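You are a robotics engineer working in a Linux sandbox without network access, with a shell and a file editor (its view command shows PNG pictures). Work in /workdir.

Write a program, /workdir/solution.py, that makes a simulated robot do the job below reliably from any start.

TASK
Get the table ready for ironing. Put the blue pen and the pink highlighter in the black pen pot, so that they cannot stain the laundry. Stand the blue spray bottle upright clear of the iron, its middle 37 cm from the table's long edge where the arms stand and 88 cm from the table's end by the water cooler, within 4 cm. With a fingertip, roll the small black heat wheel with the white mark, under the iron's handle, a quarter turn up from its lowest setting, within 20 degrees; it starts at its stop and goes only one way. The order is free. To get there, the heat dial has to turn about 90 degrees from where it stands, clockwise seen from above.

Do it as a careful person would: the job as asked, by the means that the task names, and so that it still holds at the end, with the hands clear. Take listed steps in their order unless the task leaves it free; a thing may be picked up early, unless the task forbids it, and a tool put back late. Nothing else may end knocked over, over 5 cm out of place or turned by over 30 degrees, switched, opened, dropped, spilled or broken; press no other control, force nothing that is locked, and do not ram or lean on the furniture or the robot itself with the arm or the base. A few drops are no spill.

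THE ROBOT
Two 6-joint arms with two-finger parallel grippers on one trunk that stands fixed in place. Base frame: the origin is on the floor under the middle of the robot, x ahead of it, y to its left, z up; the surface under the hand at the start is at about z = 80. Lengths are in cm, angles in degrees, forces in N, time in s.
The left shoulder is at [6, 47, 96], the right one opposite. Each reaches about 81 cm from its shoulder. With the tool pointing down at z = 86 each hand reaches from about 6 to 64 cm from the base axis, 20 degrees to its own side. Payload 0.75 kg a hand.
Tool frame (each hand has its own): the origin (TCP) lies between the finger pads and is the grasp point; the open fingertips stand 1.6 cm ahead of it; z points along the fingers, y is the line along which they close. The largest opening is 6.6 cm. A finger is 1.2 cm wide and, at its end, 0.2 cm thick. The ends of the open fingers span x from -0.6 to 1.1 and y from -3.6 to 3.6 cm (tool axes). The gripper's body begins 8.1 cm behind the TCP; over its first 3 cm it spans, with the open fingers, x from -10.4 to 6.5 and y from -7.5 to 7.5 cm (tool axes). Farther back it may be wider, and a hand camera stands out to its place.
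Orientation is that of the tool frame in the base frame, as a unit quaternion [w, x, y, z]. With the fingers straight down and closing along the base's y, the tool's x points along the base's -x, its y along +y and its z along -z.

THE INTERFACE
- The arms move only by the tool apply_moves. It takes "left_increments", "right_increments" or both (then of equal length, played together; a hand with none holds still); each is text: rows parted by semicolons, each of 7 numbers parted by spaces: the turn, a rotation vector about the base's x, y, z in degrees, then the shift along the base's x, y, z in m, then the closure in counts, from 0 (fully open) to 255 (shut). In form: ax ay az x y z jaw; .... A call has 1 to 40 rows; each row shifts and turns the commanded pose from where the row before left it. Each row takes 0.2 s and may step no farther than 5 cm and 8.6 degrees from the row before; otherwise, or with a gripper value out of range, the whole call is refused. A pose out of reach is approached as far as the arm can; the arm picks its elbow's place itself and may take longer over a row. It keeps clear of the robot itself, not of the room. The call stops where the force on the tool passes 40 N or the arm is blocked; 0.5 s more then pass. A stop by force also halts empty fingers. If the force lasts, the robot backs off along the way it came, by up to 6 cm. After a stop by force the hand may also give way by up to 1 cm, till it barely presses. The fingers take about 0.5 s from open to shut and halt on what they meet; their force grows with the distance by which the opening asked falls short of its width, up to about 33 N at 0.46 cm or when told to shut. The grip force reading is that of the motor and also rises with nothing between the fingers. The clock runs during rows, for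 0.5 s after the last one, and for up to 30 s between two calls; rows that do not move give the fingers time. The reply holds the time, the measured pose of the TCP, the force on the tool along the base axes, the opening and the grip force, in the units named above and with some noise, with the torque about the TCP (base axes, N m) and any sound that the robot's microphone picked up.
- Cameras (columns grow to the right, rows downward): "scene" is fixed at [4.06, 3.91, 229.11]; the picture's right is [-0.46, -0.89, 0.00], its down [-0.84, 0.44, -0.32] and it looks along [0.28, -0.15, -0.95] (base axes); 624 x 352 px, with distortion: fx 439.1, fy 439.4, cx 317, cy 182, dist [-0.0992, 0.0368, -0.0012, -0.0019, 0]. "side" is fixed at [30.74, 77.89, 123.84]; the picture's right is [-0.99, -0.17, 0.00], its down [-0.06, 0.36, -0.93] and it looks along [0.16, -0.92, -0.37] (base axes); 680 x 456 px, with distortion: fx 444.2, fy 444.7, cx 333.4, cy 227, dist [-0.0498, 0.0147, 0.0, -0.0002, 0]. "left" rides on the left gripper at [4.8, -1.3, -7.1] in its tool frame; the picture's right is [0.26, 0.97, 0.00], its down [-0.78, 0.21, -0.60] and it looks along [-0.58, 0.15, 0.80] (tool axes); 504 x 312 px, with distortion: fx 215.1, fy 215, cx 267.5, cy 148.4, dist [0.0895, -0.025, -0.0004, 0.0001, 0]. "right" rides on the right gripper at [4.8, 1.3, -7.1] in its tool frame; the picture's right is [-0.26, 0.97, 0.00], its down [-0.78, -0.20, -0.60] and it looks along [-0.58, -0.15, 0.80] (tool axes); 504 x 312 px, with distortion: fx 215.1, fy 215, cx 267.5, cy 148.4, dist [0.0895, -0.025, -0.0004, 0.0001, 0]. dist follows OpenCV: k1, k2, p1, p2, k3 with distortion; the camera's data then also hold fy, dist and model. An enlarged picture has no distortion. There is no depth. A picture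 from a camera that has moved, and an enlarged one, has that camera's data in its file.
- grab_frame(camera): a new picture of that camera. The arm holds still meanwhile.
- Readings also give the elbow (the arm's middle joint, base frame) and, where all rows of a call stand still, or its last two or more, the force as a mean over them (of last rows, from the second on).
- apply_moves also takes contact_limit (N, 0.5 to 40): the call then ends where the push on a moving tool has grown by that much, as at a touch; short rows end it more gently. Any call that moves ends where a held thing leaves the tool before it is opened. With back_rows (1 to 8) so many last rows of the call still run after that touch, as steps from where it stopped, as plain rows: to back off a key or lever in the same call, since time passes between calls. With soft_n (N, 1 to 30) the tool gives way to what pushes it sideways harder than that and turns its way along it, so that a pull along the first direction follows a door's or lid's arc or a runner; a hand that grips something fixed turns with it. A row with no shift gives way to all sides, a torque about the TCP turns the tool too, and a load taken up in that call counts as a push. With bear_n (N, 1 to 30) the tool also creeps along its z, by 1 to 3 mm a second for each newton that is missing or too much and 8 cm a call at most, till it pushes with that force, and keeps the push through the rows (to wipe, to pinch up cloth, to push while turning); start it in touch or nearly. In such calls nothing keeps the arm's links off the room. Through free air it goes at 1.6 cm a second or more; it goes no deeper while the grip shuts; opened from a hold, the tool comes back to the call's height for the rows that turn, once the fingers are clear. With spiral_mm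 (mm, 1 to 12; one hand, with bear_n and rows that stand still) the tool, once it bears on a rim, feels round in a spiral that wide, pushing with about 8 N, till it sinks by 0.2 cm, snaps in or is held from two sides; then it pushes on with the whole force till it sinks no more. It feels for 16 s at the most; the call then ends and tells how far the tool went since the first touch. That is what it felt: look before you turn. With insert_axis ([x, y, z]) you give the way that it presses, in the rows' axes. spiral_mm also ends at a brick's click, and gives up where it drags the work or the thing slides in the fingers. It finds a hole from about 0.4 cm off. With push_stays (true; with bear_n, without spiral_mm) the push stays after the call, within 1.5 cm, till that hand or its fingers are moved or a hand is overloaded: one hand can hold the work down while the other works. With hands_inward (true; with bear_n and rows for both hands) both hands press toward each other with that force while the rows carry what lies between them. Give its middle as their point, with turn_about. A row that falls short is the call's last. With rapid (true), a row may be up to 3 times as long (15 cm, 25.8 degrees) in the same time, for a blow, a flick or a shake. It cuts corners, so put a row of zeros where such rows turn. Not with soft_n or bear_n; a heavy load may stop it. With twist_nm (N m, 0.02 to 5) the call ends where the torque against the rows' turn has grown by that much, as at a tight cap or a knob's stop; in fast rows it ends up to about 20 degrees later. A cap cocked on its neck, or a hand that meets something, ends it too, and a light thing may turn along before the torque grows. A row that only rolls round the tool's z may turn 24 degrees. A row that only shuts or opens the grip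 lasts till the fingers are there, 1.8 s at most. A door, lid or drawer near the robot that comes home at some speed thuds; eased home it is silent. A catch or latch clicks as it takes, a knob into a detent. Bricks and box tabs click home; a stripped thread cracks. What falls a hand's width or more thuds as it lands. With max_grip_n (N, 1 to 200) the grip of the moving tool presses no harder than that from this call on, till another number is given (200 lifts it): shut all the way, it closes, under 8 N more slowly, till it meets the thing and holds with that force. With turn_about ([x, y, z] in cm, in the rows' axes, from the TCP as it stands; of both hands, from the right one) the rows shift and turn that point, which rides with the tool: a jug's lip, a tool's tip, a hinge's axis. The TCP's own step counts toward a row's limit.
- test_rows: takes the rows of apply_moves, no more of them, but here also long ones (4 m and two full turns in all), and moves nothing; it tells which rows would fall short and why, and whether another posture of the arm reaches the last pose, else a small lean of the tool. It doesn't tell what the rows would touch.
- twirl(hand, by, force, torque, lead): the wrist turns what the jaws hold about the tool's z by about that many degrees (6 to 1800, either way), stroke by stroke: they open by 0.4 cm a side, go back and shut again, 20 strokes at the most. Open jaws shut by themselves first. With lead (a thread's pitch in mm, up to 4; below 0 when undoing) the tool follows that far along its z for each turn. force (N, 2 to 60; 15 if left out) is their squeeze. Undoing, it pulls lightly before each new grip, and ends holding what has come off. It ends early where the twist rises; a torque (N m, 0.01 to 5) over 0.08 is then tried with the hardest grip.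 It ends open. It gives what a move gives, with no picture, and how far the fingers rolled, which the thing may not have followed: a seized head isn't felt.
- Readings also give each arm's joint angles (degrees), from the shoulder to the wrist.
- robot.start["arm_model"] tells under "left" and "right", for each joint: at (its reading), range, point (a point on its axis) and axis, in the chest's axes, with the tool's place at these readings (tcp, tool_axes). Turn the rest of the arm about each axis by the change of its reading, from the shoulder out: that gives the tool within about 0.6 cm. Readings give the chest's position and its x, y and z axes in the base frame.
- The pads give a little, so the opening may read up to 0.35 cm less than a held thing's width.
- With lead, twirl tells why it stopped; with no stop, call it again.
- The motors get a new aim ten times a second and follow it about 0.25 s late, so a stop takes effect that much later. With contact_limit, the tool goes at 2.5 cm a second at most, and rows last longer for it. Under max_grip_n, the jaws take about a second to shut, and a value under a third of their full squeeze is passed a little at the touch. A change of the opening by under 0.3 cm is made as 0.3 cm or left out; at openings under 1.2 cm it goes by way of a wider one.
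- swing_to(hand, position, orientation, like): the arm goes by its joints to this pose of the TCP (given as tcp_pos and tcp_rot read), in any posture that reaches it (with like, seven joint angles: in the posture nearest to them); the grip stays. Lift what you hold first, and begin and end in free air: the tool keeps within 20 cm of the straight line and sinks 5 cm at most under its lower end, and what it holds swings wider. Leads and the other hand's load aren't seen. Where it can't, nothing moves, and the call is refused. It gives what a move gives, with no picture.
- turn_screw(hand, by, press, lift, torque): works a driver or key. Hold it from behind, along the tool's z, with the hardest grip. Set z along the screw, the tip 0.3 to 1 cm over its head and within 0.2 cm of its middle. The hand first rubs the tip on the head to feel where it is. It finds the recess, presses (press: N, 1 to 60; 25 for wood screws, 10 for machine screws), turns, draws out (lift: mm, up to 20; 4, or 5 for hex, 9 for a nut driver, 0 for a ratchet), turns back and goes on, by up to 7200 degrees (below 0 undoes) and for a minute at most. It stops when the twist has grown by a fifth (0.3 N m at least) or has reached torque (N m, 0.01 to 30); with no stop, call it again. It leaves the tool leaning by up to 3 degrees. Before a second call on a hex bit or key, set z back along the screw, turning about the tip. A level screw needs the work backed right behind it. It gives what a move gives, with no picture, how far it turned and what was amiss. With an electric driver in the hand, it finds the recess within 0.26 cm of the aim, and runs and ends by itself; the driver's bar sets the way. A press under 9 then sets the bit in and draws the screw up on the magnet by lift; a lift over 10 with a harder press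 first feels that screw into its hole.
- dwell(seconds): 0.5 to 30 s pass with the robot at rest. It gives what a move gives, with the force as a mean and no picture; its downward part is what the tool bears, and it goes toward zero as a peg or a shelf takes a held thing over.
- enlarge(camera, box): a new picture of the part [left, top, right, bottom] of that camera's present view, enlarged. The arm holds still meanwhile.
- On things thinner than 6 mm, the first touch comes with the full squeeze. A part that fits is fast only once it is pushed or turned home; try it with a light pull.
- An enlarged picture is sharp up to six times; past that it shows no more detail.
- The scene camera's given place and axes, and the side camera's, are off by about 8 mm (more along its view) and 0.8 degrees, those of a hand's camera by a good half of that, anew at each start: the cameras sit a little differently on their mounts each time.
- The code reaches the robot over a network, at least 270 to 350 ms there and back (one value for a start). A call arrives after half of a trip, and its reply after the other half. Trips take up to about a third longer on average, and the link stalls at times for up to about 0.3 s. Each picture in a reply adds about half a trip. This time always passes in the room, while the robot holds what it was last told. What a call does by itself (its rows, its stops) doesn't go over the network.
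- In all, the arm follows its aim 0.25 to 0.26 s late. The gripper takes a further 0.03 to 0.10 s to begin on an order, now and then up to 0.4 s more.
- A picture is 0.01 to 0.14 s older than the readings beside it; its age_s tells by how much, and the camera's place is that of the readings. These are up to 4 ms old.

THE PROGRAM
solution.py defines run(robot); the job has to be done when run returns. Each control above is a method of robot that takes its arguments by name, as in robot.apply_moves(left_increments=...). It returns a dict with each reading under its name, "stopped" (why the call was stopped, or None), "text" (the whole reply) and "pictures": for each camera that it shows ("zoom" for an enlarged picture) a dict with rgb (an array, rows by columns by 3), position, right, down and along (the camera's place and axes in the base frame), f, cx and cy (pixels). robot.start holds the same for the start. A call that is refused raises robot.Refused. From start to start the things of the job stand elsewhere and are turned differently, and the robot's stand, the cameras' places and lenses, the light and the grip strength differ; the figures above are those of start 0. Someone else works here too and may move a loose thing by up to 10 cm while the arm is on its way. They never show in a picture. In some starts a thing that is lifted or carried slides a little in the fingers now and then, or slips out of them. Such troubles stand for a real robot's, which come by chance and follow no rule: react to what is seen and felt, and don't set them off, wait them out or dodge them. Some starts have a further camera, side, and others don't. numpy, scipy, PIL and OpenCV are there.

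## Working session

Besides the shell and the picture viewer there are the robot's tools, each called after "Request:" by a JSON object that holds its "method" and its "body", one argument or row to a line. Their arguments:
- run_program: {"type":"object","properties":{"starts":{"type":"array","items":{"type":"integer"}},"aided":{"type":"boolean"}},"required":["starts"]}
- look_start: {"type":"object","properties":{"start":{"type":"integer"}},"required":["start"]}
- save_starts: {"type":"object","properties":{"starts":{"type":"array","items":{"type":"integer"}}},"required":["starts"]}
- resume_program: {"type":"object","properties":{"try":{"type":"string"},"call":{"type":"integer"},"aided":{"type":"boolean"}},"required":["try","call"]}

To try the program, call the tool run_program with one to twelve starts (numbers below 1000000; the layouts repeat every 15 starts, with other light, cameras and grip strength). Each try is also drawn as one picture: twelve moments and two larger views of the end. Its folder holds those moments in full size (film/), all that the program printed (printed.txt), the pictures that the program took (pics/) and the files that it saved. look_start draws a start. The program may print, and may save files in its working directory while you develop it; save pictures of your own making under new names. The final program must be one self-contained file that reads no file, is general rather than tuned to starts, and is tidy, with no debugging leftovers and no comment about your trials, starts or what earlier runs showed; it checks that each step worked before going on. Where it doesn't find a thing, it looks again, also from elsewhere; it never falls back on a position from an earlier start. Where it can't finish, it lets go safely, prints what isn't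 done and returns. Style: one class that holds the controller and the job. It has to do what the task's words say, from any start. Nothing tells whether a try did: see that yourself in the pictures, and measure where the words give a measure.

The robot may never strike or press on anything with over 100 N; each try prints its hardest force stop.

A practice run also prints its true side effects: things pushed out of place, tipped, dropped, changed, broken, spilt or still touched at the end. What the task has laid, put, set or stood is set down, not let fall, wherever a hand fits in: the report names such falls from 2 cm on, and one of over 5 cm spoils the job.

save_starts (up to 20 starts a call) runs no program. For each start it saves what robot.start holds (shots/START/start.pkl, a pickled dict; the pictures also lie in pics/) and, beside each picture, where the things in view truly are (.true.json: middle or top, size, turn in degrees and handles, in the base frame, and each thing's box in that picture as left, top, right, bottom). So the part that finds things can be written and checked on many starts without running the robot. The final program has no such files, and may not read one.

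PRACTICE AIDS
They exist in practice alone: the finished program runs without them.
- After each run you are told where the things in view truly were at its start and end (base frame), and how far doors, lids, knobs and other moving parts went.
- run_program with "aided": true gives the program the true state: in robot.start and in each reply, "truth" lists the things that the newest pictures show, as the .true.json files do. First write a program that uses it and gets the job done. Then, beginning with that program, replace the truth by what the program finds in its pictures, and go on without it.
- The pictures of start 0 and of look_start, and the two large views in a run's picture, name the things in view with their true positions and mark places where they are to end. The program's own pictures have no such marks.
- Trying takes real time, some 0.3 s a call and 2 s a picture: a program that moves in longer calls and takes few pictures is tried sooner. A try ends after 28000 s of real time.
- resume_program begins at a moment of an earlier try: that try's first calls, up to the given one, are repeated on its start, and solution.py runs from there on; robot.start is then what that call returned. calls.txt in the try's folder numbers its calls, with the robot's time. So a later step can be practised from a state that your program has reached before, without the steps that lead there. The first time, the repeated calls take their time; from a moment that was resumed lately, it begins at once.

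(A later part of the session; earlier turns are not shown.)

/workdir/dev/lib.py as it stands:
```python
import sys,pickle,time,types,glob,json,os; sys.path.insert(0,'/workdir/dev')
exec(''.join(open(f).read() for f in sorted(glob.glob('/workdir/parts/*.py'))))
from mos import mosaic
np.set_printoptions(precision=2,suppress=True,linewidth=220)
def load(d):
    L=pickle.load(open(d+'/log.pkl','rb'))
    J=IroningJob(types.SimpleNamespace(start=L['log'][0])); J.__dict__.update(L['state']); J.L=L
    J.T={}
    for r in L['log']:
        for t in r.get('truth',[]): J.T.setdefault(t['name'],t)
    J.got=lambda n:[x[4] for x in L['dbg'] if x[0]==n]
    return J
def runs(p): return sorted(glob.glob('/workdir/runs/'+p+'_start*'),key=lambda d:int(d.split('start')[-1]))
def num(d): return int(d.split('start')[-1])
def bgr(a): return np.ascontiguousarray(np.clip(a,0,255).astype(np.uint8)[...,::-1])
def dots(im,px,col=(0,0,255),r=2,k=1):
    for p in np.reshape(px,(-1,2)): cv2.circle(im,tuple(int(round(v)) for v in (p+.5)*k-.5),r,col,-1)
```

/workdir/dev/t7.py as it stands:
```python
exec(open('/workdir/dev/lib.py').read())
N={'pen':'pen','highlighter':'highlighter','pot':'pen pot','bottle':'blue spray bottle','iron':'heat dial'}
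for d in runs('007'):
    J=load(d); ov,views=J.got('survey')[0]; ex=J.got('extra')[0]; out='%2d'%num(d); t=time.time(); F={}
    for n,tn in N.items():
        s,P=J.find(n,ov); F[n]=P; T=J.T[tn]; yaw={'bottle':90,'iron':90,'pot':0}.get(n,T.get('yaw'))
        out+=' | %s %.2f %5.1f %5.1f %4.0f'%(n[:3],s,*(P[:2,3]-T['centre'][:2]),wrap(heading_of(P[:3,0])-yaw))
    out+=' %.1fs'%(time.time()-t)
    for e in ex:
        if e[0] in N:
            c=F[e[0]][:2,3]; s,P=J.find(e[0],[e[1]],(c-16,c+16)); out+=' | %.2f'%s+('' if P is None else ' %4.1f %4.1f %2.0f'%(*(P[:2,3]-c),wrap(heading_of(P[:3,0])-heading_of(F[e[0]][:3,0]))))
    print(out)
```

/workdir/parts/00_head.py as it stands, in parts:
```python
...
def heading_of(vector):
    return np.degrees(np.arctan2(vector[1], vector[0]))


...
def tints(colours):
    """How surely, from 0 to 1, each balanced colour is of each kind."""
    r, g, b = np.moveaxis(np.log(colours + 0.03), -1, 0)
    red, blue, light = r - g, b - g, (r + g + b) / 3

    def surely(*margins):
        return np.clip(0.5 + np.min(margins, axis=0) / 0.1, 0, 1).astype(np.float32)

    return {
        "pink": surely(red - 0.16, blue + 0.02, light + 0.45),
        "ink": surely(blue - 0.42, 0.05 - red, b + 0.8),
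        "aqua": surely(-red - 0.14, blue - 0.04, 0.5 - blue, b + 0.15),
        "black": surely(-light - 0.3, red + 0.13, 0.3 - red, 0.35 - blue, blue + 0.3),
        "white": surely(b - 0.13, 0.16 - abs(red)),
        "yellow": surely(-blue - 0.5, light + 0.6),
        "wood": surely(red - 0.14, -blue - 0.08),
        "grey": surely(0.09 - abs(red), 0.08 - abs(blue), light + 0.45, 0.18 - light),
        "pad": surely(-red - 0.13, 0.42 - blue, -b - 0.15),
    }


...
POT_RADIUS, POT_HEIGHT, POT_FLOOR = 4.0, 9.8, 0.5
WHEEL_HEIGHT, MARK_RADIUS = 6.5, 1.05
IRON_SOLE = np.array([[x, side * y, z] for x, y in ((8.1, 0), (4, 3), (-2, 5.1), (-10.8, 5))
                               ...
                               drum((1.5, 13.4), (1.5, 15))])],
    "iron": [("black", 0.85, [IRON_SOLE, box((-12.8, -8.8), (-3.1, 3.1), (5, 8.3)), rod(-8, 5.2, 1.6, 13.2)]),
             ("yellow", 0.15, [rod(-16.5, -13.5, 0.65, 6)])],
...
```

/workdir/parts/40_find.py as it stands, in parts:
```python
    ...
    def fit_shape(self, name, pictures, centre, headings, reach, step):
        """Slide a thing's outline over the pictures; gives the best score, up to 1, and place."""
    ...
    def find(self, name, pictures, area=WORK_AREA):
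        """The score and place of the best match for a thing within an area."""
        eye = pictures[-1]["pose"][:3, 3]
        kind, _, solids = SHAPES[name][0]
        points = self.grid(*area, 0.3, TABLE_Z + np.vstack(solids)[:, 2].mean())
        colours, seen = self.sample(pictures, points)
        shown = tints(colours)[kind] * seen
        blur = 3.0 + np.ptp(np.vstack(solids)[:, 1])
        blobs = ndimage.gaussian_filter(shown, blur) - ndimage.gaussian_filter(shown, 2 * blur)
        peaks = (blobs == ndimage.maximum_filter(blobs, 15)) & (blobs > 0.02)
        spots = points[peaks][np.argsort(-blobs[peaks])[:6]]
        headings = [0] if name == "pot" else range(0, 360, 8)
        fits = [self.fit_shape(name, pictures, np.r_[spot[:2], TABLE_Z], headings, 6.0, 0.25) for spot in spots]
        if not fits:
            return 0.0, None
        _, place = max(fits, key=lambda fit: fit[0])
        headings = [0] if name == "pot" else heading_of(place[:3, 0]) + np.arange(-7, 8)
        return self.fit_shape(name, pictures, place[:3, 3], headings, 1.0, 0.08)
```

View /workdir/v/a.png

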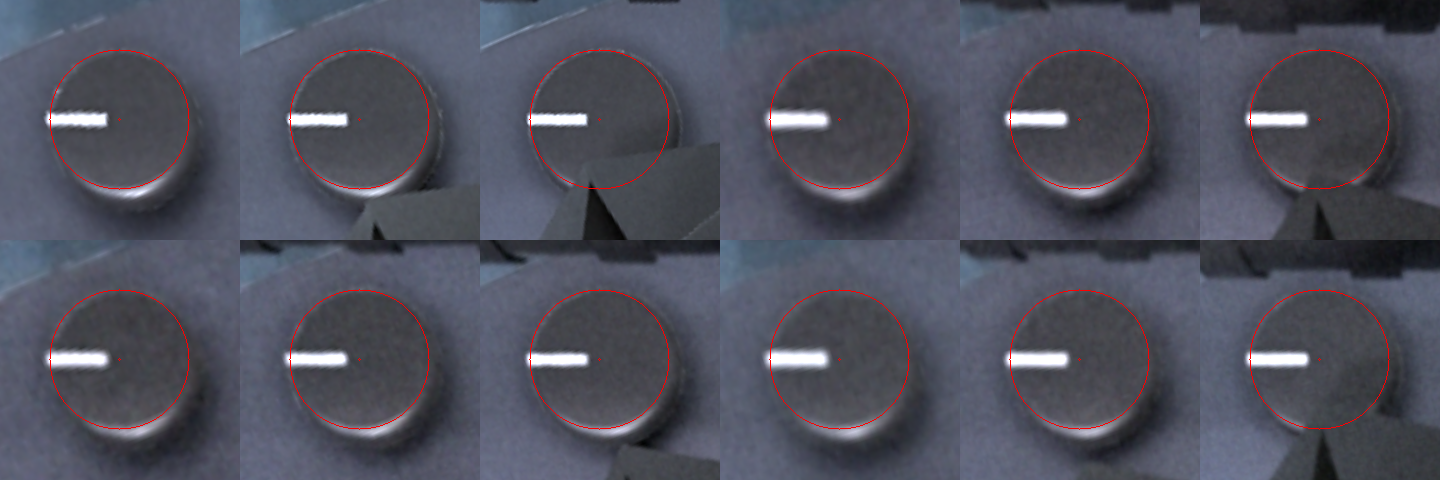

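```bash
cd /workdir; python - <<'E'
p='parts/00_head.py'; s=open(p).read()
s=s.replace('''        "white":''','''        "slate": surely(-light - 0.12, light + 1.6, red + 0.13, 0.2 - red, blue + 0.2),
        "white":''')
s=s.replace('("black", 0.85, [IRON','("slate", 0.85, [IRON').replace("6.5, 1.05","6.5, 1.15")
open(p,'w').write(s)
p='parts/40_find.py'; s=open(p).read()
s=s.replace("range(0, 360, 8)","range(0, 360, 9)")
s=s.replace('''heading_of(place[:3, 0]) + np.arange(-7, 8)
        return self.fit_shape(name, pictures, place[:3, 3], headings, 1.0, 0.08)''','''heading_of(place[:3, 0]) + np.r_[-6:7:1.5, 174:187:1.5]
        return self.fit_shape(name, pictures, place[:3, 3], headings, 1.6, 0.1)''')
open(p,'w').write(s)
E
python dev/t7.py | cut -c1-230
```

```text
 0 | pen 0.70  -0.3  -0.3    0 | hig 0.89  -0.3  -0.2 -180 | pot 0.79  -0.2  -0.2    0 | bot 0.66  -0.3  -0.0   -3 | iro 0.67  -0.2  -0.3   -3 3.4s | 0.66  0.2  0.2 -2 | 0.65  0.3  0.2  0
 1 | pen 0.67   0.1   0.1    1 | hig 0.85  -0.1  -0.2 -180 | pot 0.63   0.1  -0.0    0 | bot 0.73  -0.0  -0.1   -2 | iro 0.52  -0.0  -0.4   -2 4.0s | 0.51  0.2 -0.3 -2 | 0.56  0.2 -0.5 -2 | 0.87  0.0 -0.1  0 | 0.87 -0.0 -0.1  0
 3 | pen 0.70   0.1   0.5   -0 | hig 0.89   0.7   0.2 -179 | pot 0.66   0.3  -0.0    0 | bot 0.71   0.3   0.1    0 | iro 0.51   0.5   0.0   -2 3.7s | 0.56  0.3 -0.4  0 | 0.53  0.3 -0.4  0 | 0.90 -0.1 -0.1  0 | 0.90 -0.2 -0.1  0
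 5 | pen 0.59   0.3  -0.2   -1 | hig 0.90  -0.1  -0.2 -180 | pot 0.76   0.1  -0.4    0 | bot 0.73  -0.1  -0.2   -2 | iro 0.55   0.1  -0.5   -3 3.7s | 0.68  0.2  0.4  0 | 0.67  0.4  0.4  0 | 0.89 -0.1 -0.1  0 | 0.87 -0.3 -0.1  0
 6 | pen 0.70  -0.2   0.1    1 | hig 0.89   0.1   0.1 -180 | pot 0.88  -0.1   0.2    0 | bot 0.67   0.0   0.4   -2 | iro 0.54   0.9  -0.1   -4 3.1s | 0.65  0.1  0.0  0 | 0.63  0.1  0.0  0 | 0.90 -0.1 -0.2  0 | 0.88  0.1 -0.1  0
 7 | pen 0.59   0.6   0.2   -1 | hig 0.60   0.6   0.2 -180 | pot 0.68   0.6   0.2    0 | bot 0.71   0.5   0.2   -2 | iro 0.44 -19.4  22.2 -141 3.6s | 0.67  0.6 -0.1  2 | 0.68  0.4 -0.2  2 | 0.83 -0.0  0.0  0 | 0.77  0.0  0.0  0
 8 | pen 0.59   0.6  -0.0   -0 | hig 0.83   0.8  -0.3 -180 | pot 0.77   0.6  -0.2    0 | bot 0.65   0.5   0.1    0 | iro 0.54   1.2  -0.9   -4 3.6s | 0.60  0.3 -0.2  0 | 0.61  0.2 -0.2  0 | 0.85  0.1  0.0  0 | 0.85  0.2  0.2  0
 9 | pen 0.60   0.8   0.2   -2 | hig 0.89   0.0  -0.3 -180 | pot 0.63   0.3  -0.3    0 | bot 0.69   0.1  -0.4   -2 | iro 0.49   0.1  -0.5   -2 3.5s | 0.69 -0.4 -0.0  2 | 0.72 -0.2  0.1  0 | 0.90  0.2 -0.1  0 | 0.90 -0.0  0.1  0
10 | pen 0.71  -0.3  -0.3   -0 | hig 0.88  -0.5  -0.0  180 | pot 0.65  -0.2  -0.1    0 | bot 0.71  -0.4  -0.2   -3 | iro 0.66  -0.5  -0.5   -3 4.0s | 0.60  0.0  0.0  0 | 0.64 -0.0 -0.0  0 | 0.89 -0.0 -0.2  0 | 0.81 -0.1 -0.3  0
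11 | pen 0.67  -0.2   0.2    0 | hig 0.89  -0.3   0.0 -180 | pot 0.77  -0.5   0.1    0 | bot 0.66  -0.4   0.3    0 | iro 0.60   0.1   0.1   -4 3.4s | 0.70  0.2 -0.0  0 | 0.56  0.1  0.0  0 | 0.88  0.0 -0.1  0 | 0.84  0.0 -0.2  0
12 | pen 0.68   0.1  -0.2    0 | hig 0.77   0.5  -0.2 -180 | pot 0.76   0.1  -0.0    0 | bot 0.73  -0.0   0.2   -2 | iro 0.50   0.7  -0.2   -3 3.0s | 0.53  0.1 -0.2  0 | 0.57  0.1 -0.1  0 | 0.84 -0.1 -0.0  0 | 0.84 -0.1 -0.0  0
14 | pen 0.72  -0.1   0.2   -0 | hig 0.91   0.0  -0.2 -180 | pot 0.77  -0.1  -0.3    0 | bot 0.71  -0.1  -0.1   -2 | iro 0.60   0.3  -0.4   -3 3.1s | 0.49  0.0 -0.5 -2 | 0.44  0.0 -0.5 -2 | 0.91 -0.1  0.1  0 | 0.90 -0.1  0.0  0
```

```bash
cd /workdir && ls -la . parts dev && cat mk.sh && cat parts/00_head.py parts/10_kin.py parts/15_move.py
```

```text
.:
total 72
drwxr-xr-x  9 agent agent  4096 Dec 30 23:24 .
drwxr-xr-x 22 root  root   4096 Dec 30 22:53 ..
drwxr-xr-x  2 agent agent  4096 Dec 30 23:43 dev
-rwxr-xr-x  1 agent agent   289 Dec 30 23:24 mk.sh
drwxr-xr-x  2 agent agent  4096 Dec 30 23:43 parts
drwxr-xr-x  2 agent agent  4096 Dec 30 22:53 pics
drwxr-xr-x 20 agent agent  4096 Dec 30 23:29 runs
drwxr-xr-x 42 agent agent  4096 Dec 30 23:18 shots
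-rw-r--r--  1 agent agent 26361 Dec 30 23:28 solution.py
drwxr-xr-x  3 agent agent  4096 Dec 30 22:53 start0
-rw-r--r--  1 agent agent   926 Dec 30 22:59 summ.py
drwxr-xr-x  2 agent agent  4096 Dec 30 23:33 v

dev:
total 100
drwxr-xr-x 2 agent agent 4096 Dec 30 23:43 .
drwxr-xr-x 9 agent agent 4096 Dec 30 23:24 ..
-rw-r--r-- 1 agent agent 3658 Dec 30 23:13 base0.py
-rw-r--r-- 1 agent agent 1736 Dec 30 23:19 caltest.py
-rw-r--r-- 1 agent agent 1652 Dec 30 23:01 e1.py
-rw-r--r-- 1 agent agent 1352 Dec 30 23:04 e2.py
-rw-r--r-- 1 agent agent 1515 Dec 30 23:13 e3.py
-rw-r--r-- 1 agent agent 1617 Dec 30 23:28 e4.py
-rw-r--r-- 1 agent agent 1587 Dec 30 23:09 fitarm.py
-rw-r--r-- 1 agent agent  938 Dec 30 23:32 lib.py
-rw-r--r-- 1 agent agent  893 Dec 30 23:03 mos.py
-rw-r--r-- 1 agent agent  954 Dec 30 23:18 noise.py
-rw-r--r-- 1 agent agent 2990 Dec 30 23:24 rec.py
-rw-r--r-- 1 agent agent  969 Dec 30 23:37 recal.py
-rw-r--r-- 1 agent agent  465 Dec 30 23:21 t1.py
-rw-r--r-- 1 agent agent  722 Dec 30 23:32 t2.py
-rw-r--r-- 1 agent agent 1935 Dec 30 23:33 t3.py
-rw-r--r-- 1 agent agent  374 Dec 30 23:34 t4.py
-rw-r--r-- 1 agent agent 2031 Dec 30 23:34 t5.py
-rw-r--r-- 1 agent agent  941 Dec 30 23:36 t6.py
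-rw-r--r-- 1 agent agent  796 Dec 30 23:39 t7.py
-rw-r--r-- 1 agent agent 1172 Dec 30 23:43 t8.py
-rw-r--r-- 1 agent agent 1994 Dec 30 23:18 tips.py
-rw-r--r-- 1 agent agent 6355 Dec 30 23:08 truepose.py

parts:
total 56
drwxr-xr-x 2 agent agent 4096 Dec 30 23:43 .
drwxr-xr-x 9 agent agent 4096 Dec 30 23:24 ..
-rw-r--r-- 1 agent agent 5695 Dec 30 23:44 00_head.py
-rw-r--r-- 1 agent agent 4102 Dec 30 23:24 10_kin.py
-rw-r--r-- 1 agent agent 3492 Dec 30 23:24 15_move.py
-rw-r--r-- 1 agent agent 5001 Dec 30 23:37 20_pics.py
-rw-r--r-- 1 agent agent 6173 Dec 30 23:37 30_cal.py
-rw-r--r-- 1 agent agent 1529 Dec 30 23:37 35_survey.py
-rw-r--r-- 1 agent agent 3512 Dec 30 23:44 40_find.py
-rw-r--r-- 1 agent agent 2846 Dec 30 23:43 45_table.py
#!/bin/bash
# mk.sh [experiment file]: builds solution.py; with a file, a development build
cd /workdir
if [ -z "$1" ]; then cat parts/*.py > solution.py; else cat parts/*.py dev/rec.py $1 > solution.py; fi
python -c "import ast;ast.parse(open('solution.py').read())" && wc -l solution.py
"""Get the table ready for ironing.

Lengths are in cm and angles in degrees, in the robot's base frame. A pose is a
4 x 4 matrix. The readings and the cameras' given places are a few degrees off,
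so the program first calibrates them against each other; all poses after that
are the corrected ones.
"""
import itertools

import cv2
import numpy as np
from scipy import ndimage
from scipy.optimize import least_squares
from scipy.spatial.transform import Rotation

HANDS = ("left", "right")
JOINTS = [0, 1, 3, 4, 5, 6]  # the third of the seven readings is no joint
INWARD = {"left": -1.0, "right": 1.0}  # sign of a heading toward the other arm
UP = np.array([0.0, 0.0, 1.0])
TABLE_Z = 80.0

FULL_OPENING = 6.6
TIP_Z = 1.6  # the fingertips, ahead of the TCP
TIP_CORNERS = np.array([[0.85, -3.3, TIP_Z], [0.85, 3.3, TIP_Z]])  # of the open fingers, on the camera's side

WORK_AREA = (np.array([16.0, -52.0]), np.array([84.0, 56.0]))

# Postures: radius from the shoulder, heading, height, pitch and roll.
PARKED = (27, -35, 112, 90, 0)
SURVEY = [(36, 30, 110, 90, 0), (48, 40, 106, 85, 75), (62, 25, 107, 35, 160), (40, 35, 106, 80, -80),
          (56, 40, 107, 45, -160), (64, 20, 107, 40, -160)]


def pose(rotation, position):
    matrix = np.eye(4)
    matrix[:3, :3], matrix[:3, 3] = rotation, position
    return matrix


def turn(vector):
    """The rotation matrix of a rotation vector in degrees."""
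    return cv2.Rodrigues(np.radians(np.asarray(vector, float)))[0]


def apply(matrix, points):
    return np.asarray(points) @ matrix[:3, :3].T + matrix[:3, 3]


def shifted(matrix, shift):
    return pose(matrix[:3, :3], matrix[:3, 3] + shift)


def unit(vector):
    return vector / np.linalg.norm(vector, axis=-1, keepdims=True)


def level(heading):
    """The horizontal unit vector with this heading."""
    return np.array([np.cos(np.radians(heading)), np.sin(np.radians(heading)), 0.0])


def heading_of(vector):
    return np.degrees(np.arctan2(vector[1], vector[0]))


def wrap(angle):
    return (angle + 180.0) % 360.0 - 180.0


def aim(heading, pitch, roll=0.0):
    """A tool orientation; with no roll its camera is below or behind the fingers."""
    return turn([0, 0, heading]) @ turn([0, 90.0 + pitch, 0]) @ turn([0, 0, roll])


def box(x, y, z):
    """The corners of a box with these ranges."""
    return np.array(list(itertools.product(x, y, z)), float)


def drum(*rings):
    """Points round an upright axis, on rings given as (radius, height)."""
    return np.array([radius * level(heading) + height * UP for radius, height in rings for heading in range(0, 360, 15)])


def rod(start, end, radius, height):
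    """Points round the ends of a cylinder that lies along x."""
    return drum((radius, start), (radius, end))[:, ::-1] + height * UP


def tints(colours):
    """How surely, from 0 to 1, each balanced colour is of each kind."""
    r, g, b = np.moveaxis(np.log(colours + 0.03), -1, 0)
    red, blue, light = r - g, b - g, (r + g + b) / 3

    def surely(*margins):
        return np.clip(0.5 + np.min(margins, axis=0) / 0.1, 0, 1).astype(np.float32)

    return {
        "pink": surely(red - 0.16, blue + 0.02, light + 0.45),
        "ink": surely(blue - 0.42, 0.05 - red, b + 0.8),
        "aqua": surely(-red - 0.14, blue - 0.04, 0.5 - blue, b + 0.15),
        "black": surely(-light - 0.3, red + 0.13, 0.3 - red, 0.35 - blue, blue + 0.3),
        "slate": surely(-light - 0.12, light + 1.6, red + 0.13, 0.2 - red, blue + 0.2),
        "white": surely(b - 0.13, 0.16 - abs(red)),
        "yellow": surely(-blue - 0.5, light + 0.6),
        "wood": surely(red - 0.14, -blue - 0.08),
        "grey": surely(0.09 - abs(red), 0.08 - abs(blue), light + 0.45, 0.18 - light),
        "pad": surely(-red - 0.13, 0.42 - blue, -b - 0.15),
    }


# Each thing's convex parts by colour, with their weights in a match. A thing's frame stands on
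# the table; x points to the pen's tip, the highlighter's white end, the nozzle or the iron's tip.
POT_RADIUS, POT_HEIGHT, POT_FLOOR = 4.0, 9.8, 0.5
WHEEL_HEIGHT, MARK_RADIUS = 6.5, 1.15
IRON_SOLE = np.array([[x, side * y, z] for x, y in ((8.1, 0), (4, 3), (-2, 5.1), (-10.8, 5))
                      for side in (-1, 1) for z in (4.0, 5.2)])
SHAPES = {
    "pen": [("ink", 0.75, [rod(-6.6, 2.0, 0.5, 0.5)]), ("black", 0.25, [rod(2.0, 5.7, 0.5, 0.5)])],
    "highlighter": [("pink", 0.9, [rod(-6.1, 5.1, 0.85, 0.85)]), ("white", 0.1, [rod(5.1, 6.1, 0.75, 0.85)])],
    "pot": [("black", 1.0, [drum((3.9, 0), (POT_RADIUS, POT_HEIGHT))])],
    "bottle": [("aqua", 0.5, [drum((3.7, 1), (3.7, 4), (2.7, 7)), drum((2.7, 7), (3.5, 10), (3.1, 11.8), (1.6, 13.4))]),
               ("black", 0.5, [box((-2.6, 3.3), (-0.9, 0.9), (16.3, 17.9)), rod(3.3, 4.6, 0.65, 17.2),
                               drum((1.5, 13.4), (1.5, 15))])],
    "iron": [("slate", 0.85, [IRON_SOLE, box((-12.8, -8.8), (-3.1, 3.1), (5, 8.3)), rod(-8, 5.2, 1.6, 13.2)]),
             ("yellow", 0.15, [rod(-16.5, -13.5, 0.65, 6)])],
}


class IroningJob:
    """Controls both arms and does the job."""

    def __init__(self, robot):
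        self.robot = robot
        self.readings = robot.start
        self.arms = {hand: self.arm_at_zero(hand) for hand in HANDS}
        self.joint_error = {hand: np.zeros(6) for hand in HANDS}
        self.camera_error = {camera: np.zeros(6) for camera in HANDS + ("scene",)}
        self.opening = {hand: FULL_OPENING for hand in HANDS}
        self.finger_mask = {}
        self.reference = None
        self.mounts = {hand: self.picture(hand, robot.start) for hand in HANDS}
        for hand, mount in self.mounts.items():
            mount["pose"] = np.linalg.inv(self.read_tool(hand)) @ mount["given"]

    # ------------------------------------------------------------- kinematics

    def arm_at_zero(self, hand):
        """The arm's model, in the base frame and with all joints at zero."""
        start = self.robot.start
        model = start["arm_model"][hand]
        chest = pose(np.array(start["chest axes"]).T, start["chest position"])
        axes = unit(np.array(model["axis"])[JOINTS])
        points = np.array(model["point"])[JOINTS]
        links = [chest @ link for link in self.chain(axes, points, -np.array(model["at"])[JOINTS])]
        return {
            "axes": np.array([link[:3, :3] @ axis for link, axis in zip(links, axes)]),
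            "points": np.array([apply(link, point) for link, point in zip(links, points)]),
            "tool": links[-1] @ pose(Rotation.from_matrix(np.array(model["tool_axes"]).T).as_matrix(), model["tcp"]),
            "range": np.array(model["range"])[JOINTS],
        }

    @staticmethod
    def chain(axes, points, angles):
        """How each link moves when the joints turn by these angles."""
        links, link = [], np.eye(4)
        for axis, point, angle in zip(axes, points, angles):
            rotation = turn(axis * angle)
            link = link @ pose(rotation, point - rotation @ point)
            links.append(link)
        return links

    def forward(self, hand, angles):
        arm = self.arms[hand]
        return self.chain(arm["axes"], arm["points"], angles)[-1] @ arm["tool"]

    def inverse(self, hand, target, near=0.0, spare=4.0):
        """Joint angles for a tool pose, with the forearm's roll nearest to near, or None."""
        arm = self.arms[hand]
        shoulder, elbow, wrist = arm["points"][[1, 2, 4]]
        reach = apply(target @ np.linalg.inv(arm["tool"]), wrist) - shoulder
        upper, lower = np.linalg.norm(elbow - shoulder), np.linalg.norm(wrist - elbow)
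        cosine = (reach @ reach - upper**2 - lower**2) / (2 * upper * lower)
        if abs(cosine) > 1:
            return None
        bend = np.arccos(cosine)
        lean = np.arctan2(np.hypot(*reach[:2]), reach[2]) - np.arctan2(lower * np.sin(bend), upper + lower * cosine)
        crank = np.arctan2(*(elbow - shoulder)[[0, 2]])
        heading, lift, fold = heading_of(reach), np.degrees(lean - crank), np.degrees(bend + crank)
        rest = (turn([0, 0, heading]) @ turn([0, lift + fold, 0])).T @ target[:3, :3] @ arm["tool"][:3, :3].T
        signs = np.sign(arm["axes"].sum(axis=1))
        roll = near * signs[3]
        if np.hypot(*rest[:2, 2]) > 0.02:
            roll += (heading_of(rest[:, 2]) - roll + 90) % 180 - 90
        rest = turn([0, 0, -roll]) @ rest
        pitch = np.degrees(np.arctan2(rest[0, 2], rest[2, 2]))
        spin = heading_of((turn([0, -pitch, 0]) @ rest)[:, 0])
        angles = np.array([heading, lift, fold, roll, pitch, spin]) * signs
        low, high = arm["range"].T
        return angles if np.all((angles > low + spare) & (angles < high - spare)) else None

    def shoulder(self, hand):
        return self.arms[hand]["points"][1]

    def read_angles(self, hand):
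        return np.array(self.readings[hand + "_joint angles"])[JOINTS]

    def correction(self, hand, angles, error):
        """What carries a pose that is read at these joint angles to the real one."""
        return self.forward(hand, angles + error) @ np.linalg.inv(self.forward(hand, angles))

    def read_tool(self, hand):
        rotation = Rotation.from_quat(self.readings[hand + "_tcp_rot"], scalar_first=True)
        return pose(rotation.as_matrix(), self.readings[hand + "_tcp_pos"])

    def tool(self, hand):
        """The tool's present pose."""
        return self.correction(hand, self.read_angles(hand), self.joint_error[hand]) @ self.read_tool(hand)

    def posture(self, hand, radius, heading, height, pitch, roll=0.0):
        """A tool pose in the arm's own plane; heading and roll count inward."""
        heading *= INWARD[hand]
        position = self.shoulder(hand) * [1, 1, 0] + radius * level(heading) + height * UP
        return pose(aim(heading, pitch, roll * INWARD[hand]), position)

    # ----------------------------------------------------------------- motion

    def send(self, hand, steps, **options):
        """Play steps (turn, shift) as rows; tells whether they ran through without a stop."""
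        counts = round(255 * (1 - self.opening[hand] / FULL_OPENING))
        rows = [" ".join(f"{value:.5f}" for value in np.r_[spin, shift / 100]) + f" {counts}" for spin, shift in steps]
        for first in range(0, len(rows), 40):
            increments = {hand + "_increments": ";".join(rows[first:first + 40])}
            self.readings = self.robot.apply_moves(**increments, **options)
            if self.readings["stopped"]:
                return False
        return True

    @staticmethod
    def steps(start, end, stride):
        """A straight way between two poses, in equal steps."""
        spin = Rotation.from_matrix(end[:3, :3] @ start[:3, :3].T).as_rotvec(degrees=True)
        shift = end[:3, 3] - start[:3, 3]
        count = int(max(np.linalg.norm(shift) / stride, np.linalg.norm(spin) / min(8.0, 3 * stride))) + 1
        return [(spin / count, shift / count)] * count

    def as_read(self, hand, real):
        """What the arm reads when its tool, in a posture like the present one, has this pose."""
        present = self.read_angles(hand)
        angles = self.inverse(hand, real, near=present[3], spare=-10.0)
        angles = present if angles is None else angles - self.joint_error[hand]
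        return np.linalg.inv(self.correction(hand, angles, self.joint_error[hand])) @ real

    def move(self, hand, target, stride=2.0, **options):
        """Move the tool straight to a pose."""
        start, end = self.as_read(hand, self.tool(hand)), self.as_read(hand, target)
        return self.send(hand, self.steps(start, end, stride), **options)

    def settle(self, hand, target, within=0.25, stride=2.0):
        """Move to a pose in free air, and take up the soft joints' lag."""
        for _ in range(8):
            if not self.move(hand, target, stride):
                return False
            miss = np.linalg.inv(target) @ self.tool(hand)
            if np.linalg.norm(miss[:3, 3]) < within and Rotation.from_matrix(miss[:3, :3]).magnitude() < within / 10:
                break
        return True

    def joint_path(self, hand, start, end):
        """Tool poses on the way of the joints from one set of angles to another."""
        count = int(np.abs(end - start).max() / 3) + 2
        return [self.forward(hand, angles) for angles in np.linspace(start, end, count)]

    def travel(self, hand, target, stride=4.0):
        """Go to a pose by the joints, so that the wrist unwinds on the way."""
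        path = self.joint_path(hand, self.read_angles(hand), self.inverse(hand, target) - self.joint_error[hand])
        steps, last = [], path[0]
        for here, ahead in zip(path[1:], path[2:] + [None]):
            if ahead is None or len(self.steps(last, ahead, stride)) > 1:
                steps, last = steps + self.steps(last, here, stride), here
        return self.send(hand, steps)

    def grip(self, hand, opening, **options):
        """Set the fingers' opening; gives the width that they reach."""
        self.opening[hand] = opening
        self.send(hand, [(np.zeros(3), np.zeros(3))] * 5, **options)
        return self.width(hand)

    def width(self, hand):
        return self.readings[hand + "_gripper_width"]

    def park(self, hand):
        return self.travel(hand, self.posture(hand, *PARKED))
```

```bash
cd /workdir && cat parts/20_pics.py parts/30_cal.py parts/35_survey.py
```

```text
    # --------------------------------------------------------------- pictures

    def picture(self, camera, reply):
        """A reply's picture with its lens, its given pose and the arm's readings."""
        given = reply["pictures"].get("zoom") or reply["pictures"][camera]
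        axes = np.stack([given["right"], given["down"], given["along"]], axis=1)
        picture = {
            "camera": camera,
            "rgb": np.asarray(given["rgb"]),
            "lens": np.array([[given["f"], 0, given["cx"]], [0, given.get("fy", given["f"]), given["cy"]], [0, 0, 1.0]]),
            "dist": np.asarray(given.get("dist", np.zeros(5)), float),
            "given": pose(Rotation.from_matrix(axes).as_matrix(), given["position"]),
        }
        if camera in HANDS:
            picture["angles"] = self.read_angles(camera)
        if camera in self.finger_mask and self.opening[camera] == FULL_OPENING:
            picture["clear"] = ~self.finger_mask[camera]
        picture["pose"] = self.camera_pose(picture, self.camera_error, self.joint_error)
        picture["gain"] = np.ones(3)
        if self.reference:
            picture["gain"] = self.gain(picture)
        return picture

    def gain(self, picture):
        """The factors that give a picture the reference's colours, with the table's grey at 1."""
        points = self.grid(*WORK_AREA, 0.7)
        (own, seen), (wanted, known) = self.sample([picture], points), self.sample([self.reference], points)
        both = seen & known
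        if both.sum() < 200:
            return np.full(3, 1 / np.percentile(picture["rgb"], 75))
        both &= own.sum(axis=2) >= np.percentile(own.sum(axis=2)[both], 60)
        return np.median(wanted[both] / (own[both] + 1), axis=0)

    def camera_pose(self, picture, camera_error, joint_error):
        camera = picture["camera"]
        mounted = picture["given"] @ pose(turn(camera_error[camera][:3]), camera_error[camera][3:])
        if camera in HANDS:
            return self.correction(camera, picture["angles"], joint_error[camera]) @ mounted
        return mounted

    def look(self, camera):
        return self.picture(camera, self.robot.grab_frame(camera=camera))

    def zoom(self, camera, centre, times):
        """An enlarged picture round a pixel of the camera's plain picture."""
        size = np.array(self.robot.start["pictures"][camera]["rgb"].shape[1::-1])
        half = size / (2 * times)
        centre = np.clip(centre, half, size - half)
        box = [int(round(edge)) for edge in np.r_[centre - half, centre + half]]
        return self.picture(camera, self.robot.enlarge(camera=camera, box=box))

    @staticmethod
    def project(picture, points):
        """The pixels that show these points; far outside for points out of view."""
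        local = apply(np.linalg.inv(picture["pose"]), points)
        flat = local[..., :2] / np.maximum(local[..., 2:], 1e-3)
        x, y = flat[..., 0], flat[..., 1]
        k1, k2, p1, p2, _ = picture["dist"]
        r2 = np.minimum(x * x + y * y, 2.5)
        gain = 1 + k1 * r2 + k2 * r2 * r2
        bent = np.stack([x * gain + 2 * p1 * x * y + p2 * (r2 + 2 * x * x),
                         y * gain + p1 * (r2 + 2 * y * y) + 2 * p2 * x * y], axis=-1)
        return np.clip(bent * np.diag(picture["lens"])[:2] + picture["lens"][:2, 2], -1e4, 1e4)

    @staticmethod
    def rays(picture, pixels):
        """The directions, in the camera's axes, in which these pixels look."""
        flat = cv2.undistortPoints(np.asarray(pixels, float).reshape(-1, 1, 2), picture["lens"], picture["dist"])
        return np.c_[flat[:, 0], np.ones(len(flat))]

    @staticmethod
    def meet(camera_pose, rays, height=TABLE_Z):
        """Where rays of a camera meet a horizontal plane."""
        rays = rays @ camera_pose[:3, :3].T
        return camera_pose[:3, 3] + rays * (height - camera_pose[2, 3]) / rays[..., 2:]

    @staticmethod
    def grid(low, high, step, height=TABLE_Z):
        """Points on a horizontal plane: rows run along x and columns along y."""
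        x, y = np.meshgrid(np.arange(low[0], high[0], step), np.arange(low[1], high[1], step), indexing="ij")
        return np.stack([x, y, np.full_like(x, height)], axis=-1)

    def sample(self, pictures, points):
        """The colours seen at a 2-D array of points, and where any picture shows them.

        Later pictures go before earlier ones.
        """
        colours = np.zeros(points.shape, np.float32)
        seen = np.zeros(points.shape[:2], bool)
        for picture in pictures:
            pixels = self.project(picture, points).astype(np.float32)
            clear = picture.get("clear", np.ones(picture["rgb"].shape[:2], bool))
            shown = cv2.remap(clear.astype(np.float32), pixels, None, cv2.INTER_LINEAR) > 0.99
            colours[shown] = cv2.remap(picture["rgb"].astype(np.float32), pixels, None, cv2.INTER_LINEAR)[shown]
            colours[shown] *= picture["gain"]
            seen |= shown
        return colours, seen

    # ------------------------------------------------------------ calibration

    def texture(self, pictures, points):
        """The table top's faint pattern at grid points, where it is seen, and where it is bare."""
        colours, seen = self.sample(pictures, points)
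        weight = seen.astype(np.float32)
        grey = np.log(colours.mean(axis=2) + 0.06) * weight
        fine, coarse = (cv2.GaussianBlur(grey, (0, 0), s) / (cv2.GaussianBlur(weight, (0, 0), s) + 1e-6) for s in (1.2, 4))
        kinds = tints(colours)
        bare = ndimage.binary_closing(kinds["grey"] + kinds["pad"] > 0.5, iterations=2)
        return np.tanh((fine - coarse) / 0.012) * weight, seen, bare

    def match(self, view, overview, search, bareness):
        """Patches of the table top that a hand camera and the scene camera both show.

        Gives the rays of both cameras, and weights that count a patch on a straight
        edge only across it.
        """
        step, half = 0.25, 12
        reach = int(search / step)
        foot = view["pose"][:3, 3]
        points = self.grid(foot - 50, foot + 50, step)
        own, seen, _ = self.texture([view], points)
        whole, known, bare = self.texture(overview, points)
        seen &= np.linalg.norm(points - foot, axis=2) < 1.9 * (foot[2] - TABLE_Z)
        here, there, weights = [], [], []
        for i, j in itertools.product(range(half + reach, len(points) - half - reach, 10), repeat=2):
            patch = np.s_[i - half:i + half + 1, j - half:j + half + 1]
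            if not (seen[patch].all() and known[patch].all()) or bare[patch].mean() < bareness:
                continue
            window = whole[i - half - reach:i + half + reach + 1, j - half - reach:j + half + reach + 1]
            score = cv2.matchTemplate(window, own[patch], cv2.TM_CCOEFF_NORMED)
            a, b = np.unravel_index(score.argmax(), score.shape)
            if score[a, b] < 0.45 or not (0 < a < 2 * reach and 0 < b < 2 * reach):
                continue
            top = score[a - 1:a + 2, b - 1:b + 2]
            slope = np.array([top[2, 1] - top[0, 1], top[1, 2] - top[1, 0]]) / 2
            cross = (top[2, 2] + top[0, 0] - top[0, 2] - top[2, 0]) / 4
            curve = -np.array([[top[:, 1] @ [1, -2, 1], cross], [cross, top[1] @ [1, -2, 1]]])
            values, vectors = np.linalg.eigh(curve)
            offset = np.array([a, b]) - reach + np.clip(np.linalg.solve(curve + 0.003 * np.eye(2), slope), -1, 1)
            here.append(points[i, j])
            there.append(points[i, j] + np.r_[offset * step, 0])
            weights.append(np.clip(values[:, None] / 0.06 - 0.1, 0, 1) * vectors.T)
        return (apply(np.linalg.inv(view["pose"]), np.reshape(here, (-1, 3))),
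                apply(np.linalg.inv(overview[0]["pose"]), np.reshape(there, (-1, 3))),
                np.reshape(weights, (-1, 2, 2)))

    def tip_pixels(self, hand, camera_error, corners=TIP_CORNERS):
        """Where a hand's camera shows points that are given in its tool's frame."""
        mount = self.mounts[hand]
        error = pose(turn(camera_error[hand][:3]), camera_error[hand][3:])
        return self.project(dict(mount, pose=mount["pose"] @ error), corners)

    def find_fingertips(self, hand, views):
        """The pixels of the open fingers' corners; the fingers stay dark in all views."""
        brightest = np.max([view["rgb"].max(axis=2) for view in views], axis=0)
        labels, _ = ndimage.label(ndimage.binary_opening(brightest < 90, iterations=2))
        fingers = (labels > 0) & (np.bincount(labels.ravel())[labels] > 2000)
        self.finger_mask[hand] = ndimage.binary_dilation(fingers, iterations=4)
        fine = cv2.resize(np.where(self.finger_mask[hand], brightest, 255), None, fx=4, fy=4)
        dark = (np.argwhere(fine < 90)[:, ::-1] + 0.5) / 4 - 0.5
        guesses = self.tip_pixels(hand, self.camera_error)
        beyond = self.tip_pixels(hand, self.camera_error, TIP_CORNERS * [2.5, 0.85, 1])
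        nearest = np.linalg.norm(dark[:, None] - guesses, axis=2).argmin(axis=1)
        return np.array([max(dark[nearest == side], key=(beyond - guesses)[side].dot) for side in (0, 1)])

    def calibrate(self, overview, views):
        """Fit the joints' and cameras' errors so that all pictures agree on the table top."""
        tips = {hand: self.find_fingertips(hand, views[hand]) for hand in HANDS}
        hand_views = [dict(view, clear=~self.finger_mask[hand]) for hand in HANDS for view in views[hand]]
        spread = np.r_[np.tile([0.9, 0.7, 0.9, 2.5, 1.5, 2.5], 2), np.tile([0.4, 0.4, 0.4, 0.5, 0.5, 0.5], 2),
                       0.6, 0.6, 0.6, 0.6, 0.6, 1.0]

        def unpack(values):
            parts = values.reshape(5, 6)
            return dict(zip(HANDS + ("scene",), parts[2:])), dict(zip(HANDS, parts[:2]))

        def misses(values):
            errors = unpack(values)
            scene = self.camera_pose(overview[0], *errors)
            return np.concatenate([
                np.einsum("nij,nj->ni", weights, (self.meet(self.camera_pose(view, *errors), own) - self.meet(scene, theirs))[:, :2])
                for view, (own, theirs, weights) in zip(hand_views, matches)])

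        def costs(values):
            tip_misses = [self.tip_pixels(hand, unpack(values)[0]) - tips[hand] for hand in HANDS]
            return np.r_[(trust * misses(values)).ravel(), np.ravel(tip_misses), values / spread]

        values = np.zeros(30)
        for search, bareness, tolerances in ((6.0, 0, (2.0, 1.0, 0.5)), (2.5, 0, (0.5, 0.3)), (1.25, 0.9, (0.3, 0.15))):
            matches = [self.match(view, overview, search, bareness) for view in hand_views]
            for tolerance in np.repeat(tolerances, 3):
                trust = 1 / (1 + (misses(values) ** 2).sum(axis=1, keepdims=True) / tolerance**2) / (3 * tolerance)
                values = least_squares(costs, values, max_nfev=2).x
            self.camera_error, self.joint_error = unpack(values)
            for picture in overview + hand_views:
                picture["pose"] = self.camera_pose(picture, self.camera_error, self.joint_error)
        return np.median(np.linalg.norm(misses(values), axis=1))

    def overview(self):
        """Enlarged scene pictures that together show the part of the table within reach."""
        plain = self.look("scene")
        size = np.array(plain["rgb"].shape[1::-1])
        pixels = self.project(plain, self.grid(*WORK_AREA, 2.0)).reshape(-1, 2)
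        pixels = pixels[np.all((pixels > 0) & (pixels < size), axis=1)]
        tile = 0.93 * size / 3
        corner = pixels.min(axis=0)
        cells, counts = np.unique((pixels - corner) // tile, axis=0, return_counts=True)
        return [plain] + [self.zoom("scene", corner + (cell + 0.5) * tile, 3) for cell in cells[counts > 25]]

    def set_reference(self, picture):
        """Take the commonest light colour before the robot as the table's grey."""
        colours, seen = self.sample([picture], self.grid((28, -40), (50, 40), 1.0))
        self.reference = dict(picture, gain=picture["gain"] / np.median(colours[seen], axis=0))

    def survey(self):
        """Look at the table with all cameras and calibrate them."""
        for hand in HANDS:
            self.park(hand)
        self.set_reference(self.look("scene"))
        overview = self.overview()
        views = {hand: [] for hand in HANDS}
        for hand in HANDS:
            for posture in SURVEY:
                self.travel(hand, self.posture(hand, *posture))
                views[hand].append(self.look(hand))
            self.park(hand)
        self.calibrate(overview, views)
        self.reference["pose"] = overview[0]["pose"]
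        return overview, views
```

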